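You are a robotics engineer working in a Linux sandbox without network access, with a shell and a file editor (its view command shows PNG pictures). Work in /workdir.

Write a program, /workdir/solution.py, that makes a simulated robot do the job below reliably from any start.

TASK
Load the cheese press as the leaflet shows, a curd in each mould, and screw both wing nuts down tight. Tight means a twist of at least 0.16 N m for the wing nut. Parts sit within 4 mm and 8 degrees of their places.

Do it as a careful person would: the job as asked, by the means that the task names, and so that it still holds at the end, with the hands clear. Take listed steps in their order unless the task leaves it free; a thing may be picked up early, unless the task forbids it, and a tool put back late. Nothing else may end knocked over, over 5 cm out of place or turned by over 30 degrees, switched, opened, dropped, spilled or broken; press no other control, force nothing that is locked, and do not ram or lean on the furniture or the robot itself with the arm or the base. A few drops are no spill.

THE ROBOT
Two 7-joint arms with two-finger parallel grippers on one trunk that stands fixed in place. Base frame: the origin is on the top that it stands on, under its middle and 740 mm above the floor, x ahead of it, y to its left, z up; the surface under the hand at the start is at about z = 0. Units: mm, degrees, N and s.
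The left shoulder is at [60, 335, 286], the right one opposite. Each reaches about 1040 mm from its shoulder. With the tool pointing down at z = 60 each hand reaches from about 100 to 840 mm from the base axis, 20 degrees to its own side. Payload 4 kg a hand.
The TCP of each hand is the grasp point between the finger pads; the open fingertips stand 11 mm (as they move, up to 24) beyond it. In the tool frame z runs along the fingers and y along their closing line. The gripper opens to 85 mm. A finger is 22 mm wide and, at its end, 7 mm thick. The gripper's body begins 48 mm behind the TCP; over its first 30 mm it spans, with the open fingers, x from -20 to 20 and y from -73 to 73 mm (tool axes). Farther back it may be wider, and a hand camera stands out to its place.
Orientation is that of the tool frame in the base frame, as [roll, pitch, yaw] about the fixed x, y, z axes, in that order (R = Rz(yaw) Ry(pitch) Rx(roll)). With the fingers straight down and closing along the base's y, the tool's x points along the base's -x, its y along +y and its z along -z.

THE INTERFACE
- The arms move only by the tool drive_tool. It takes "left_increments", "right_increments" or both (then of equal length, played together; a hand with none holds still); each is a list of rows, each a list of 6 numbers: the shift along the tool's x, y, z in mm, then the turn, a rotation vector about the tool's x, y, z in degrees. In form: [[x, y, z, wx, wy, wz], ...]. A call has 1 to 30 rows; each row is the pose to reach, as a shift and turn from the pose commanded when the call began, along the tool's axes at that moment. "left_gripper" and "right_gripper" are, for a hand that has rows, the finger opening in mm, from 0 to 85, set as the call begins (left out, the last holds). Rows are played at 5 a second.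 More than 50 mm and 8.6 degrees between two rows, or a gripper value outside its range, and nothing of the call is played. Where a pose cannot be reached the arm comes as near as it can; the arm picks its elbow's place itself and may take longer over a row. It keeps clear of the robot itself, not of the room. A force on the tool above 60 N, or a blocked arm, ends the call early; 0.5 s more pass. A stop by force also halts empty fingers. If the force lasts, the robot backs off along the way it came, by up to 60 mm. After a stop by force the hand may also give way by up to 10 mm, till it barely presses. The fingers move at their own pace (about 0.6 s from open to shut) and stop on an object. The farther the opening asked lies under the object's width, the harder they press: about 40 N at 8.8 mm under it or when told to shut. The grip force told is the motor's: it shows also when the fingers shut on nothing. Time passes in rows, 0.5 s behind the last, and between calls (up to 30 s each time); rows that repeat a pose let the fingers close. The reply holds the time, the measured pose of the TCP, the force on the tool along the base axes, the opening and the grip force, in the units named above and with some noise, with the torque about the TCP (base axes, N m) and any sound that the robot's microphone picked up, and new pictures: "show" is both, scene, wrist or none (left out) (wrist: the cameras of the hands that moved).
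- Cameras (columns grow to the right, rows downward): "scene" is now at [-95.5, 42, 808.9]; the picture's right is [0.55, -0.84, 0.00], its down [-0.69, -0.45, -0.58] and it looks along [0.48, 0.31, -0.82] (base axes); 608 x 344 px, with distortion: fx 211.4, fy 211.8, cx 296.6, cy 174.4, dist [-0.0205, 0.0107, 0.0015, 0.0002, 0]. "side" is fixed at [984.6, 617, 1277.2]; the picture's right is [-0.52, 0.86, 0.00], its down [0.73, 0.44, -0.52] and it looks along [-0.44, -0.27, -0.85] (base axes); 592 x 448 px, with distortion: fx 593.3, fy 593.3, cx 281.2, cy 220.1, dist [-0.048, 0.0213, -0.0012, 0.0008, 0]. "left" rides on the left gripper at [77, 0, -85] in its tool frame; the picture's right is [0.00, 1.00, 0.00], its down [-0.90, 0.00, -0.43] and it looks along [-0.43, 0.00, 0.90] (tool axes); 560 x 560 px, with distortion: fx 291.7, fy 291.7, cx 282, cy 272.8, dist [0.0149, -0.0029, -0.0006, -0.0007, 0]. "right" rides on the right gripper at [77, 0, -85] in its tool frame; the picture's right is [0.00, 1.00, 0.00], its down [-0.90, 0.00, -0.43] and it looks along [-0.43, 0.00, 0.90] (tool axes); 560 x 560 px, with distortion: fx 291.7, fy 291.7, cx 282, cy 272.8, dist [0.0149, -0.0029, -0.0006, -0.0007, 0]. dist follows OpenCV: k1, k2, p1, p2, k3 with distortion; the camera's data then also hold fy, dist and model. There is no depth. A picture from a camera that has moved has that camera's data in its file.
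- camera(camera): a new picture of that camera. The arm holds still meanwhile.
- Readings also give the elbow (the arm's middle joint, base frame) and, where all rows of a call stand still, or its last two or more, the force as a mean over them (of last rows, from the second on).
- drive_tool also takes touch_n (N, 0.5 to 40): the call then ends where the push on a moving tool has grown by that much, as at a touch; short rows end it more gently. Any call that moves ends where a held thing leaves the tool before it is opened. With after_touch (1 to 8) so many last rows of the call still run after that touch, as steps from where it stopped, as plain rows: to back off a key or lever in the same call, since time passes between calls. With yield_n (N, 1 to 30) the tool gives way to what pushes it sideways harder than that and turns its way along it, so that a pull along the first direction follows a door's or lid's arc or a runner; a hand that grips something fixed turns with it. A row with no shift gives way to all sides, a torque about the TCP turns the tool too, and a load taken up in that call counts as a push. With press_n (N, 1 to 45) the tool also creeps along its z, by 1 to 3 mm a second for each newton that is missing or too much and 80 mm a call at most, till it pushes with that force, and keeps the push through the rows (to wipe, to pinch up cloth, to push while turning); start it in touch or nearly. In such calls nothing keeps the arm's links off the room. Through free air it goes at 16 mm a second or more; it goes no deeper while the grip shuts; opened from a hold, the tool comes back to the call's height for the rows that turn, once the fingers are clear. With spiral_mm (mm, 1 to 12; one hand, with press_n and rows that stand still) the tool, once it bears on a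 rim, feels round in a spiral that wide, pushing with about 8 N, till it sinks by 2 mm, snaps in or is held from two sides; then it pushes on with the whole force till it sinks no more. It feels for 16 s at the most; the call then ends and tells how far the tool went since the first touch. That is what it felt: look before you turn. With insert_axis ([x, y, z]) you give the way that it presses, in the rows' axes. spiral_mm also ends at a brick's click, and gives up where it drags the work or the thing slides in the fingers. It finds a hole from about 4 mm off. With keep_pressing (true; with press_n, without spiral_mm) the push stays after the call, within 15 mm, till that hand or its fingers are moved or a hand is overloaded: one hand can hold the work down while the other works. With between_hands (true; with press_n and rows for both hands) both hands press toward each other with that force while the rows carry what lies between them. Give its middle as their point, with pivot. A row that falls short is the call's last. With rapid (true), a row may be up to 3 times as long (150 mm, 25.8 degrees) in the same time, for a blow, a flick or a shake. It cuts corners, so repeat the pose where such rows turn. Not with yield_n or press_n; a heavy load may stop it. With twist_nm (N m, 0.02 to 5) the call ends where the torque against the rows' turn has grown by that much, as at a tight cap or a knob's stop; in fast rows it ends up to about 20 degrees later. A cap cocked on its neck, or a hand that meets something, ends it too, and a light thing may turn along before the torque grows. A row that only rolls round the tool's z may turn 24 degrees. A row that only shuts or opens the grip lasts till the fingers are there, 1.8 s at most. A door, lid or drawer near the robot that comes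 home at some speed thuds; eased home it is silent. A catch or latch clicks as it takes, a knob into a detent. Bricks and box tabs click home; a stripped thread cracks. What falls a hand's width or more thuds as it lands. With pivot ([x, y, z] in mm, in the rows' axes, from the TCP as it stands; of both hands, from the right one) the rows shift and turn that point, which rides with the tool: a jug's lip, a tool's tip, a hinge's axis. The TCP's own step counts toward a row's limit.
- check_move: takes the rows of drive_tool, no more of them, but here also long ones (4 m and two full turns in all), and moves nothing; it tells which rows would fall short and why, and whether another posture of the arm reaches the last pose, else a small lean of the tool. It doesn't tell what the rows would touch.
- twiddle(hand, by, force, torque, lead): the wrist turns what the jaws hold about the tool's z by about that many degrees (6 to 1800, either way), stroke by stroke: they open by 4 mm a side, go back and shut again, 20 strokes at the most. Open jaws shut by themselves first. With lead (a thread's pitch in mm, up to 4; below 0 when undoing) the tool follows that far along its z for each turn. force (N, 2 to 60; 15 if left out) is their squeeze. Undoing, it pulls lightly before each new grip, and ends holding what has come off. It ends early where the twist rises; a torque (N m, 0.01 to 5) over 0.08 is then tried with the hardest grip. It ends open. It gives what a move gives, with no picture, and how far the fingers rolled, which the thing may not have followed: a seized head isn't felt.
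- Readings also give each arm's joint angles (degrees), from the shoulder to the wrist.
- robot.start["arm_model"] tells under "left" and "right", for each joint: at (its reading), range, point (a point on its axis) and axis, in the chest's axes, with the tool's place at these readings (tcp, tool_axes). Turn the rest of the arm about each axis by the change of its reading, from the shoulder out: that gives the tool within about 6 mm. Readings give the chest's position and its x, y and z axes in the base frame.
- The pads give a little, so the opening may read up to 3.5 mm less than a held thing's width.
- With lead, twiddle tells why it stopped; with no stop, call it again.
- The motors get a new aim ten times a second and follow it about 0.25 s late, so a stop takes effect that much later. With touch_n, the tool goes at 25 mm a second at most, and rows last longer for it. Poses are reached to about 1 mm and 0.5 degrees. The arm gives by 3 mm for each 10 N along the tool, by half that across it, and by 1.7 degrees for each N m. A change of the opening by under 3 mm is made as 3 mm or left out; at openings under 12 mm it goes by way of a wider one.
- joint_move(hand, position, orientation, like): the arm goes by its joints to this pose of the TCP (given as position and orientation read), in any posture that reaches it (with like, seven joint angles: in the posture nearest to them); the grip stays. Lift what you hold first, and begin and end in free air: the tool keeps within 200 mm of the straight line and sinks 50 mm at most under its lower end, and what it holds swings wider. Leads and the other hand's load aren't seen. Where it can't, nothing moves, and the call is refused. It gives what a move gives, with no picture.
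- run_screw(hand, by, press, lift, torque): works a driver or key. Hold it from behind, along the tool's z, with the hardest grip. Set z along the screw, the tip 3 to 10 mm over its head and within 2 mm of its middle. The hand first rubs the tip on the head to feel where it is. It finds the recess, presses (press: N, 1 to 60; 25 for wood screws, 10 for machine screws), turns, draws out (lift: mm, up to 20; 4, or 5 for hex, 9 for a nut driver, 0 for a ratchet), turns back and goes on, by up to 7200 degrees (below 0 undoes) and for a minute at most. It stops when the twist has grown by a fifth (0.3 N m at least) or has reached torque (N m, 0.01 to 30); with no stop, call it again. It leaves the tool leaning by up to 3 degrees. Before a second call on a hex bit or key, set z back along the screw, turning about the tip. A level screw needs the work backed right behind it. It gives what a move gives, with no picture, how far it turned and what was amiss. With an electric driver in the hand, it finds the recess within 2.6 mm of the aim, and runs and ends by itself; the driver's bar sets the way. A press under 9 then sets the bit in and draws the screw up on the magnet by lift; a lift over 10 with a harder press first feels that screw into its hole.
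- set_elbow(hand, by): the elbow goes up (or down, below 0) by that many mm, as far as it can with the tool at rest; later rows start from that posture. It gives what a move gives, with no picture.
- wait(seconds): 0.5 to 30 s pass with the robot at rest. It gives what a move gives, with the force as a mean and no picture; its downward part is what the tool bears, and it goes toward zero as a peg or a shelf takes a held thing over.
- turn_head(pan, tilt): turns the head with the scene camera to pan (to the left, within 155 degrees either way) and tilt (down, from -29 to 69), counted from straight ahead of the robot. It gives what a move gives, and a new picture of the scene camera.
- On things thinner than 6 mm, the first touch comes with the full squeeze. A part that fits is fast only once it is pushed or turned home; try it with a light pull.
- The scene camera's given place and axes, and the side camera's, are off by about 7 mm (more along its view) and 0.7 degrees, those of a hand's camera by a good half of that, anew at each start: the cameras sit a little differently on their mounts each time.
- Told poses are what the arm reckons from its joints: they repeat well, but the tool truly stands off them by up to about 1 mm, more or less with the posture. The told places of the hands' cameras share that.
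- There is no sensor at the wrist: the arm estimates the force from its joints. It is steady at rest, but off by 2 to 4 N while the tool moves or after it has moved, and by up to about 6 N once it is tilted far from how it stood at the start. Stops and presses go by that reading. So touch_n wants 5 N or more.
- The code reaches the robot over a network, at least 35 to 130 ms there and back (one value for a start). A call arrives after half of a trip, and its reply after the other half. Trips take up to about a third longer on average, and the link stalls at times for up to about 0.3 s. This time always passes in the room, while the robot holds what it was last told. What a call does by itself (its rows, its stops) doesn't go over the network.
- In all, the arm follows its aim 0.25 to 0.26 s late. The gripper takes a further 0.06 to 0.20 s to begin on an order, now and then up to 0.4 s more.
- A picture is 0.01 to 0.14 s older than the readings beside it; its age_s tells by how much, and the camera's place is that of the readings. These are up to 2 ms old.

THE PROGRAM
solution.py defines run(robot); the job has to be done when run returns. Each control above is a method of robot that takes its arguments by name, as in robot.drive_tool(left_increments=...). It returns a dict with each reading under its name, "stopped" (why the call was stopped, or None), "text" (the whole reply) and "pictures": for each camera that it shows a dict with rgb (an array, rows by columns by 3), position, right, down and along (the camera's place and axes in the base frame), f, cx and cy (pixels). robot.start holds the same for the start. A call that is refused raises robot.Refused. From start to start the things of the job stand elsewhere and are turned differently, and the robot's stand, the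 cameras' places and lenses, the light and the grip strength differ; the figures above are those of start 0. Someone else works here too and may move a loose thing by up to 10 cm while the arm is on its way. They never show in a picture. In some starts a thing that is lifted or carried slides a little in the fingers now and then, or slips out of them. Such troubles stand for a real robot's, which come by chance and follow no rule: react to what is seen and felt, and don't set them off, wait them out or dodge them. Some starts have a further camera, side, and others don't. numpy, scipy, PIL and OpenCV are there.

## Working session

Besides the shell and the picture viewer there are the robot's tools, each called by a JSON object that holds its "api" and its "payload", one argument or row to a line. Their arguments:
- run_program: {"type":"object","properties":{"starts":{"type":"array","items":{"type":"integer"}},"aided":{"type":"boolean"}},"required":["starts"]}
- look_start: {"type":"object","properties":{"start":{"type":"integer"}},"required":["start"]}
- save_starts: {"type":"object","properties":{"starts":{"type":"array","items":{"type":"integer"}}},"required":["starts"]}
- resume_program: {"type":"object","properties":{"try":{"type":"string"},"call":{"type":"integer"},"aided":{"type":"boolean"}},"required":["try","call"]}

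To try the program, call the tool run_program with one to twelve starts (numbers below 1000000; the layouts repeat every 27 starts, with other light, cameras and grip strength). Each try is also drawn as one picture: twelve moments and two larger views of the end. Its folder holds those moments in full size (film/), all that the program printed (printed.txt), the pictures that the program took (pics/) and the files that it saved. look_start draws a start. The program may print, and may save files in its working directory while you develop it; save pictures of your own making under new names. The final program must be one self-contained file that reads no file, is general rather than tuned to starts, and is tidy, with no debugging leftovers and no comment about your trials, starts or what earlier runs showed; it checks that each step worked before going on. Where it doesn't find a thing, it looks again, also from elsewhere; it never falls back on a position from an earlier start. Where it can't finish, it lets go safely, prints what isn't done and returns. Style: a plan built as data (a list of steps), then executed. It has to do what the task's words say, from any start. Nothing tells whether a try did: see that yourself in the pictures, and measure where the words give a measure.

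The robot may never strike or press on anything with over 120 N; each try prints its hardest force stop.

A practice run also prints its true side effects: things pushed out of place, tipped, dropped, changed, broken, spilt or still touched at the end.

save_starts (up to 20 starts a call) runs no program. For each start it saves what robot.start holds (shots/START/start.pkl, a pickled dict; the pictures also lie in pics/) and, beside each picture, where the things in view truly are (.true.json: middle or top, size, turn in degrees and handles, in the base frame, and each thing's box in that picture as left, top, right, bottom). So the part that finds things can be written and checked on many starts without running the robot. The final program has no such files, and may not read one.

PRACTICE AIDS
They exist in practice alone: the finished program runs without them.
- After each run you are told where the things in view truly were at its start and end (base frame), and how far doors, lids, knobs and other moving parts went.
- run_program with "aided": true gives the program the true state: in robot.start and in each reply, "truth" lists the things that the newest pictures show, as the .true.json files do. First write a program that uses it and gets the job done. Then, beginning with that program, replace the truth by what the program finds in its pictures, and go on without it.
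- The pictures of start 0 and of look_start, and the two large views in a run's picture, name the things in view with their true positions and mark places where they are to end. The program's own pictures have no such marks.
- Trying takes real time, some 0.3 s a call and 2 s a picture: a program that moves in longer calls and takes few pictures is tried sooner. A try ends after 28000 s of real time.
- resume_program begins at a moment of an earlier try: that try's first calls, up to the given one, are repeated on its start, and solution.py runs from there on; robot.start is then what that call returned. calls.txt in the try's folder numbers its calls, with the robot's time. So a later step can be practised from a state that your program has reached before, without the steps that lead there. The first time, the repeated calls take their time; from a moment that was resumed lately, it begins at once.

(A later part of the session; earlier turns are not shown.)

```bash
cd /workdir && wc -l src/*.py && cat src/a_head.py src/b_arm.py
```

```text
  110 src/a_head.py
  176 src/b_arm.py
  203 src/c_shapes.py
  305 src/d_vision.py
  154 src/e_scene.py
  414 src/f_plan.py
 1362 total
"""Load the cheese press and screw both wing nuts down.

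The job is a list of steps (PLAN). For each step a part is found with the hand cameras, picked,
stood up or passed on by way of the table where that is needed, fitted, and then checked.
Units are mm, degrees, N and s; places are in the robot's base frame.
"""
from copy import copy
from dataclasses import dataclass, replace
from functools import cached_property

import cv2
import numpy as np
from scipy.spatial.transform import Rotation

UP = np.array([0.0, 0.0, 1.0])


class Trouble(Exception):
    """A move or a step did not go as planned."""


class Dropped(Trouble):
    """The part is no longer between the fingers."""


# ---------------------------------------------------------------- geometry

def wrap(angle):
    return (angle + 180.0) % 360.0 - 180.0


def unit(v):
    return v / np.maximum(np.linalg.norm(v, axis=-1, keepdims=True), 1e-9)


def level(angle):
    """The horizontal unit vector with this bearing."""
    a = np.radians(angle)
    return np.stack([np.cos(a), np.sin(a), np.zeros_like(a)], -1)


def bearing(v):
    return np.degrees(np.arctan2(v[..., 1], v[..., 0]))


def turn(vector):
    """The rotation matrix of a rotation vector in degrees."""
    return Rotation.from_rotvec(np.array(vector, float), degrees=True).as_matrix()


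def angle_between(a, b):
    return float(np.degrees(Rotation.from_matrix(a.T @ b).magnitude()))


def pose_of(position=(0, 0, 0), rotation=np.eye(3)):
    pose = np.eye(4)
    pose[:3, :3], pose[:3, 3] = rotation, position
    return pose


def inverse(pose):
    return pose_of(-pose[:3, :3].T @ pose[:3, 3], pose[:3, :3].T)


def carry(pose, points):
    return np.asarray(points, float) @ pose[:3, :3].T + pose[:3, 3]


def shifted(pose, by):
    """The pose or poses, shifted by one vector or by many."""
    by = np.asarray(by, float)
    moved = np.broadcast_to(pose, np.broadcast_shapes(pose.shape[:-2], by.shape[:-1]) + (4, 4)).copy()
    moved[..., :3, 3] += by
    return moved


def nudged(pose, about, step):
    """The pose, shifted by step[:3] and turned by step[3:] about a point."""
    rotation = turn(step[3:])
    return pose_of(about + step[:3] + rotation @ (pose[:3, 3] - about), rotation @ pose[:3, :3])


def tool_axes(heading, lean):
    """Tool axes with a level closing line. The camera stands out toward the heading, and the
    fingers point that way by the lean."""
    heading, lean = np.broadcast_arrays(np.asarray(heading, float), np.radians(lean))
    ahead, c, s = level(heading), np.cos(lean)[..., None], np.sin(lean)[..., None]
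    return np.stack([ahead * c + UP * s, level(heading - 90), ahead * s - UP * c], -1)


def tool_pose(position, heading, lean=0.0):
    return pose_of(position, tool_axes(heading, lean))


def heading_and_lean(pose):
    return float(wrap(bearing(pose[:3, 1]) + 90)), float(np.degrees(np.arctan2(pose[2, 0], -pose[2, 2])))


def fingertip(opening):
    """How far the fingertips stand beyond the TCP at this opening."""
    return 11 + 0.93 * (np.sqrt(57.15 ** 2 - (opening / 2 - 4.9) ** 2) - 43)


def straight(start, end, step=45.0, turn_step=8.0):
    """Poses on the straight way from start (left out) to end."""
    shift = end[:3, 3] - start[:3, 3]
    spin = Rotation.from_matrix(end[:3, :3] @ start[:3, :3].T).as_rotvec(degrees=True)
    count = int(max(1, np.ceil(np.linalg.norm(shift) / step), np.ceil(np.linalg.norm(spin) / turn_step)))
    return [pose_of(start[:3, 3] + shift * t, turn(spin * t) @ start[:3, :3]) for t in np.arange(1, count + 1) / count]


# ---------------------------------------------------------------- the arms

class Link:
    """The robot, with its latest readings."""

    def __init__(self, robot):
        self.robot, self.reply = robot, robot.start

    def call(self, name, **arguments):
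        try:
            reply = getattr(self.robot, name)(**arguments)
        except self.robot.Refused as refusal:
            raise Trouble(f"{name} was refused: {refusal}") from None
        if "left_position" in reply:
            self.reply = reply
        return reply


class Arm:
    """One arm: what it can reach with its elbow up, and checked moves."""

    def __init__(self, link, side):
        self.link, self.side, self.mirror = link, side, 1 if side == "left" else -1
        start = link.robot.start
        model = start["arm_model"][side]
        points = np.array(model["point"]) + start["chest position"]
        self.shoulder = np.array([points[0, 0], points[0, 1], points[1, 2]])
        self.upper = np.linalg.norm(points[3] - points[1])
        self.fore = np.linalg.norm(points[5] - points[3])
        self.hand = np.linalg.norm(np.array(model["tcp"]) + start["chest position"] - points[5])
        self.aim = self.pose
        self.opening = 85.0

    def reading(self, name):
        return self.link.reply[f"{self.side}_{name}"]

    @property
    def pose(self):
        rotation = Rotation.from_euler("xyz", self.reading("orientation"), degrees=True).as_matrix()
        return pose_of(self.reading("position"), rotation)

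    @property
    def width(self):
        return self.reading("gripper_width")

    def wrist(self, poses):
        return poses[..., :3, 3] - self.hand * poses[..., :3, 2]

    def posture(self, poses):
        """Joint angles and elbow places with the elbow up, and the distance from shoulder to wrist."""
        out = self.wrist(poses) - self.shoulder
        span, azimuth = np.linalg.norm(out, axis=-1), bearing(out)
        a, b = self.upper, self.fore
        lift = np.arccos(np.clip((a * a + span ** 2 - b * b) / (2 * a * span), -1, 1))
        pitch = np.arccos(out[..., 2] / span) - lift
        bend = np.arccos(np.clip((span ** 2 - a * a - b * b) / (2 * a * b), -1, 1))
        ahead, slope = level(azimuth), (pitch + bend)[..., None]
        elbow = self.shoulder + a * (ahead * np.sin(pitch)[..., None] + UP * np.cos(pitch)[..., None])
        forearm = np.stack([ahead * np.cos(slope) - UP * np.sin(slope), level(azimuth + 90),
                            ahead * np.sin(slope) + UP * np.cos(slope)], -2)
        m = forearm @ poses[..., :3, :3]
        joints = [-self.mirror * np.radians(azimuth), pitch, np.zeros_like(pitch), bend,
                  self.mirror * np.arctan2(m[..., 1, 2], m[..., 0, 2]), np.arccos(np.clip(m[..., 2, 2], -1, 1)),
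                  self.mirror * np.arctan2(-m[..., 2, 1], m[..., 2, 0])]
        return np.degrees(np.stack(joints, -1)), elbow, span

    def ease(self, poses):
        """How far the poses lie inside the arm's limits, in degrees or the like; below 0 is out of reach."""
        joints, _, span = self.posture(poses)
        joints = np.abs(joints)
        radius = np.linalg.norm((self.wrist(poses) - self.shoulder)[..., :2], axis=-1)
        return np.min([(span - 250) / 2, (self.upper + self.fore - 6 - span) / 2, (radius - 130) / 2,
                       135 - joints[..., 0], 140 - joints[..., 4], 113 - joints[..., 5], joints[..., 5] - 8,
                       160 - joints[..., 6]], axis=0)

    def rows(self, poses):
        steps = inverse(self.aim) @ np.array(poses)
        return np.hstack([steps[:, :3, 3], Rotation.from_matrix(steps[:, :3, :3]).as_rotvec(degrees=True)])

    def play(self, poses, opening=None, rest=1, **options):
        """Drives through the poses. Returns why the move was stopped, or None."""
        poses = list(poses) + [poses[-1]] * rest
        if opening is not None:
            self.opening = options[f"{self.side}_gripper"] = float(opening)
        while poses:
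            rows = self.rows(poses[:30])
            wide = np.flatnonzero(np.linalg.norm(rows[:, 3:], axis=1) > 170)
            count = wide[0] if len(wide) else len(rows)
            reply = self.link.call("drive_tool", **{f"{self.side}_increments": rows[:count].tolist()}, **options)
            options.pop(f"{self.side}_gripper", None)
            self.aim, poses = poses[count - 1], poses[count:]
            if reply["stopped"]:
                self.aim = self.pose
                return reply["stopped"]
            missed = np.linalg.norm(self.pose[:3, 3] - self.aim[:3, 3])
            if "press_n" in options:
                self.aim = shifted(self.aim, self.aim[:3, 2] * (inverse(self.aim) @ self.pose)[2, 3])
            elif missed > 6 or angle_between(self.pose[:3, :3], self.aim[:3, :3]) > 4:
                self.aim = self.pose
                return f"the {self.side} arm fell short by {missed:.0f} mm"
        return None

    def follow(self, poses, opening=None, **options):
        """Drives through the poses, which is expected to go without a stop."""
        stopped = self.play(poses, opening, **options)
        if stopped:
            raise (Dropped if "left the tool" in stopped else Trouble)(stopped)

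    def move(self, pose, step=45.0, opening=None):
        self.follow(straight(self.aim, pose, step), opening)

    def grip(self, opening):
        self.play([self.aim], opening)

    def settle(self, within=0.4):
        """Takes up what friction leaves between the aim and the hand."""
        goal = self.aim
        for _ in range(3):
            miss = goal[:3, 3] - self.pose[:3, 3]
            twist = Rotation.from_matrix(goal[:3, :3] @ self.pose[:3, :3].T).as_rotvec(degrees=True)
            if np.linalg.norm(miss) < within and np.linalg.norm(twist) < within:
                break
            self.follow([pose_of(goal[:3, 3] + 0.7 * miss, turn(0.7 * twist) @ goal[:3, :3])], rest=0)
            self.aim = goal

    def would_reach(self, poses):
        """Asks the robot whether it can follow these poses from where it stands."""
        keep = np.unique(np.linspace(0, len(poses) - 1, min(len(poses), 30)).round().astype(int))
        rows = self.rows([poses[i] for i in keep])
        if np.linalg.norm(rows[:, 3:], axis=1).max() > 170:
            return True
        try:
            return "fall short" not in self.link.call("check_move", **{f"{self.side}_increments": rows.tolist()})["text"]
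        except Trouble:
            return True

    def strain(self):
        """How far the arm's posture has strayed from the one with the elbow up, in degrees."""
        return np.abs(np.array(self.reading("joint angles")) - self.posture(self.aim)[0]).max()

    def swing_to(self, pose):
        """Goes by the joints to a pose high in free air and ends with the elbow up."""
        orientation = Rotation.from_matrix(pose[:3, :3]).as_euler("xyz", degrees=True)
        self.link.call("joint_move", hand=self.side, position=pose[:3, 3].tolist(),
                       orientation=orientation.tolist(), like=self.posture(pose)[0].tolist())
        self.aim = self.pose

    def polar(self, pose):
        """A pose as wrist radius, wrist azimuth, TCP height, heading from the azimuth, and lean."""
        out = self.wrist(pose) - self.shoulder
        heading, lean = heading_and_lean(pose)
        return np.array([np.hypot(*out[:2]), bearing(out), pose[2, 3], wrap(heading - bearing(out)), lean])

    def from_polar(self, values):
        radius, azimuth, height, twist, lean = np.moveaxis(np.asarray(values, float), -1, 0)
        poses = np.zeros(radius.shape + (4, 4))
        poses[..., :3, :3], poses[..., 3, 3] = tool_axes(azimuth + twist, lean), 1
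        poses[..., :3, 3] = self.shoulder + radius[..., None] * level(azimuth) + self.hand * poses[..., :3, 2]
        poses[..., 2, 3] = height
        return poses

    def arc(self, start, end, step=45.0, turn_step=7.8):
        """Poses from start to end that swing round the shoulder, so that the wrist doesn't wind up."""
        a, b = self.polar(start), self.polar(end)
        fine = self.from_polar(a + np.linspace(0, 1, 61)[:, None] * (b - a))
        turned = Rotation.from_matrix(fine[1:, :3, :3] @ fine[:-1, :3, :3].transpose(0, 2, 1)).magnitude()
        effort = np.maximum(np.linalg.norm(np.diff(fine[:, :3, 3], axis=0), axis=1) / step, np.degrees(turned) / turn_step)
        done = np.r_[0, np.cumsum(effort + 1e-6)]
        count = int(np.ceil(done[-1]))
        shares = np.interp(np.arange(1, count + 1) / count * done[-1], done, np.linspace(0, 1, 61))
        return list(self.from_polar(a + shares[:, None] * (b - a)))

    def parking(self):
        return self.from_polar([310, self.mirror * 45, 350, -self.mirror * 30, 0])
```

```bash
cd /workdir && cat src/c_shapes.py
```

```text
# ---------------------------------------------------------------- the shapes of things

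def disc(radius, x=0.0, y=0.0, sides=36):
    return level(np.arange(sides) * 360 / sides)[:, :2] * radius / np.cos(np.pi / sides) + [x, y]


def oblong(half_x, half_y, x=0.0, y=0.0, corner=0.0):
    signs = np.array([[1, -1], [1, 1], [-1, 1], [-1, -1]])
    if corner:
        arcs = level(np.linspace(-90, 0, 4) + np.arange(0, 360, 90)[:, None])[..., :2]
        return (signs[:, None] * [half_x - corner, half_y - corner] + corner * arcs).reshape(-1, 2) + [x, y]
    return signs * [half_x, half_y] + np.array([x, y])


class Solid:
    """A convex prism, perhaps with holes. Its edges are sampled as a point and the normals of the two faces."""

    def __init__(self, outline, low, high, holes=(), edges="all", place=np.eye(4), spacing=6.0, bevel=0.0):
        a = np.c_[outline, np.zeros(len(outline))]
        b = np.roll(a, -1, axis=0)
        sides = unit(np.cross(b - a, UP))
        self.corners = carry(place, np.r_[a + low * UP, a + high * UP])
        self.normals = np.r_[sides, [UP, -UP]] @ place[:3, :3].T
        self.offsets = (self.corners @ self.normals.T).max(0)
        self.middle = (self.corners.min(0) + self.corners.max(0)) / 2
        self.radius = np.linalg.norm(self.corners - self.middle, axis=1).max()
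        self.holes, self.skin = holes, 0.4 + bevel
        lines = [(p + high * UP, q + high * UP, UP, n) for p, q, n in zip(a, b, sides)] if edges != "none" else []
        if edges == "all":
            lines += [(p + low * UP, q + low * UP, -UP, n) for p, q, n in zip(a, b, sides)]
            lines += [(p + low * UP, p + high * UP, m, n) for p, m, n in zip(a, np.roll(sides, 1, axis=0), sides)]
        samples = []
        for p, q, m, n in lines:
            count = int(np.ceil(np.linalg.norm(q - p) / spacing))
            inset = bevel * (m + n) * (m @ n < 0.5)
            samples += [(p + (q - p) * (i + 0.5) / count - inset, m, n) for i in range(count)]
        self.edges = np.reshape(samples, (-1, 3, 3)) @ place[:3, :3].T
        self.edges[:, 0] += place[:3, 3]
        for hole in holes:
            rims = hole.edges[np.abs(hole.edges[:, 1] @ place[:3, 2]) > 0.9]
            self.edges = np.r_[self.edges, rims * np.array([1, 1, -1])[:, None]]

    def distance(self, points):
        distance = (points @ self.normals.T - self.offsets).max(-1)
        for hole in self.holes:
            distance = np.maximum(distance, -hole.bore_distance(points))
        return distance

    def bore(self):
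        """The faces of a hole, which is open at its top."""
        return np.delete(self.normals, -2, axis=0), np.delete(self.offsets, -2)

    def bore_distance(self, points):
        normals, offsets = self.bore()
        return (points @ normals.T - offsets).max(-1)

    def hides(self, origin, points):
        def passage(normals, offsets):
            rate = (points - origin) @ normals.T
            share = (offsets - normals @ origin) / np.where(rate == 0, 1e-9, rate)
            return np.where(rate < 0, share, 0).max(1), np.minimum(np.where(rate >= 0, share, 1).min(1), 1)

        enter, leave = passage(self.normals, self.offsets - self.skin)
        hidden = enter < leave
        for hole in self.holes:
            normals, offsets = hole.bore()
            first, last = passage(normals, offsets + 0.4)
            hidden &= (first > enter) | (last < leave)
        return hidden


def tube(outer, inner, low, high, floor=None, edges="all", x=0.0):
    bore = Solid(disc(inner, x), low if floor is None else floor, high, edges=edges if floor is None else "top")
    return Solid(disc(outer, x), low, high, [bore], edges)


UPRIGHT, ON_SIDE, UPSIDE_DOWN = np.eye(3), turn([0, 90, 0]), turn([0, 180, 0])


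@dataclass(eq=False)
class Kind:
    """A kind of thing, in its own axes, with the origin in the middle of its underside."""
    name: str
    paint: str
    solids: list
    rests: list             # ways to lie: a rotation, the height of what is seen best, and the paint there
    period: float = 0.0     # the turn about its own z after which it looks the same; 0 if it is round
    count: int = 1
    reversible: bool = False

    @cached_property
    def corners(self):
        return np.concatenate([solid.corners for solid in self.solids])

    @cached_property
    def middle(self):
        return (self.corners.min(0) + self.corners.max(0)) / 2

    @cached_property
    def radius(self):
        return np.linalg.norm(self.corners - self.middle, axis=1).max()

    @cached_property
    def edges(self):
        edges = np.concatenate([solid.edges for solid in self.solids])
        joined = sum(solid.distance(edges[:, 0]) < 0.2 for solid in self.solids)
        return edges[joined < 2]

    def resting(self, rotation, x, y, yaw, support=0.0):
        rotation = turn(yaw * UP) @ rotation
        middle = rotation @ self.middle
        return pose_of([x - middle[0], y - middle[1], support - (self.corners @ rotation[2]).min()], rotation)


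@dataclass(eq=False)
class Thing:
    kind: Kind
    pose: np.ndarray
    score: float = 0.0      # the share of its edges that the pictures show
    look: float = 1.0       # how well its paint and outline matched in the search

    @property
    def middle(self):
        return carry(self.pose, self.kind.middle)

    @property
    def axis(self):
        return self.pose[:3, 2]

    @property
    def tilt(self):
        return float(np.degrees(np.arccos(np.clip(self.axis[2], -1, 1))))

    @property
    def corners(self):
        return carry(self.pose, self.kind.corners)

    def reversed(self):
        return Thing(self.kind, nudged(self.pose, self.middle, np.r_[0, 0, 0, 180 * self.pose[:3, 0]]), self.score, self.look)

    def distance(self, points, within=60.0):
        """How far the points lie from the thing; exact enough up to the given distance."""
        points = carry(inverse(self.pose), points)
        distance = np.full(points.shape[:-1], within, float)
        for solid in self.kind.solids:
            near = np.linalg.norm(points - solid.middle, axis=-1) < solid.radius + within
            if near.any():
                distance[near] = np.minimum(distance[near], solid.distance(points[near]))
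        return distance

    def hides(self, origin, points):
        hidden = np.zeros(len(points), bool)
        if np.linalg.norm(np.cross(unit(points - origin), self.middle - origin), axis=1).min() < self.kind.radius:
            back = inverse(self.pose)
            for solid in self.kind.solids:
                hidden |= solid.hides(carry(back, origin), carry(back, points))
        return hidden


ROD_X, ROD_TOP, MOULD_X = 112.0, 217.0, 40.0
WING = np.array([[9.5, 5], [20, 10], [24, 19], [20.5, 24], [15, 24], [8.5, 12.5]])
SHEET = pose_of([0, -96, 0], turn([62, 0, 0]))

BASE = Kind("press base", "wood", [
    Solid(oblong(140, 70), 0, 35, spacing=8),
    *[Solid(disc(4, x, sides=16), 35, ROD_TOP, edges="none") for x in (-ROD_X, ROD_X)],
    *[Solid(disc(11, x, sides=12), 35, 40, edges="none") for x in (-ROD_X, ROD_X)],
], [(UPRIGHT, 35, "wood")], period=180)
TRAY = Kind("whey tray", "steel", [
    Solid(oblong(85, 45, corner=8), 0, 20, [Solid(oblong(82.3, 42.3, corner=5.3), 4, 20, edges="top")], edges="top"),
], [(UPRIGHT, 20, "ridge")], period=180)
MOULD = Kind("mould", "white", [tube(29, 26, 0, 70, floor=4)],
             [(UPRIGHT, 70, "ridge"), (ON_SIDE, 29, "white"), (UPSIDE_DOWN, 70, "white")], count=2)
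CURD = Kind("curd", "white", [Solid(disc(24), 0, 54, bevel=1)], [(UPRIGHT, 54, "white"), (ON_SIDE, 24, "cream")], count=2, reversible=True)
FOLLOWER = Kind("follower", "blue", [Solid(disc(25), 0, 12), Solid(disc(11.8), 12, 44)],
                [(UPRIGHT, 12, "blue"), (turn([0, 112, 0]), 20, "blue"), (UPSIDE_DOWN, 40, "blue")], count=2)
BAR = Kind("pressing bar", "red", [
    Solid(oblong(130, 18), 0, 20, [Solid(disc(6, x, sides=16), 0, 20, edges="top") for x in (-ROD_X, ROD_X)], spacing=8),
], [(UPRIGHT, 20, "red"), (turn([90, 0, 0]), 36, "red")], period=180, reversible=True)
SPRING = Kind("spring", "coil", [tube(9, 6.7, 0, 40)], [(UPRIGHT, 39, "ridge"), (ON_SIDE, 9, "busy")], count=2, reversible=True)
WASHER = Kind("washer", "white", [tube(14, 5.2, 0, 8)], [(UPRIGHT, 8, "white"), (ON_SIDE, 14, "white")], count=2, reversible=True)
NUT = Kind("wing nut", "brass", [
    Solid(disc(9.5, sides=24), 0, 12.5),
    *[Solid(WING, -2.2, 2.2, place=pose_of(rotation=turn([0, 0, yaw]) @ turn([90, 0, 0])), spacing=3) for yaw in (0, 180)],
], [(turn([90, 0, 0]), 10, "brass"), (UPRIGHT, 14, "brass"), (UPSIDE_DOWN, 14, "brass")], period=180, count=2)
SLATE = Kind("slate", "slate", [Solid(oblong(80, 40), 0, 8, edges="top")], [(UPRIGHT, 8, "slate")], period=180)
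PEG_BOARD = Kind("peg board", "wood", [
    Solid(oblong(105, 28), 0, 8, edges="top"),
    *[Solid(disc(4.5, x, sides=8), 8, 24, edges="none") for x in (-75, -25, 25, 75)],
], [(UPRIGHT, 8, "wood")], period=180)
LEAFLET = Kind("leaflet", "white", [
    Solid(oblong(210, 148.5, y=148.5), -3, 0, edges="top", place=SHEET, spacing=15),
    Solid([[-92, 0], [97, 0], [44, 258]], -170, 170, edges="none", place=pose_of(rotation=turn([0, 0, 90]) @ turn([90, 0, 0]))),
], [(UPRIGHT, 0, "covered")], period=180)
ROD = Kind("rod", "steel", [Solid(disc(4, sides=24), -2, 0, edges="top")], [])
MAST = Kind("mast", "", [
    Solid(disc(48, sides=16), 0, 90, edges="none"),
    Solid(oblong(85, 28, x=-30), 85, 135, edges="none"),
    Solid(oblong(20, 18), 0, 520, edges="none", place=pose_of([5, 0, 125], turn([0, -6, 0]))),
], [])
COLUMN = Kind("column", "", [Solid(disc(55, sides=16), 0, 350, edges="none")], [])
```

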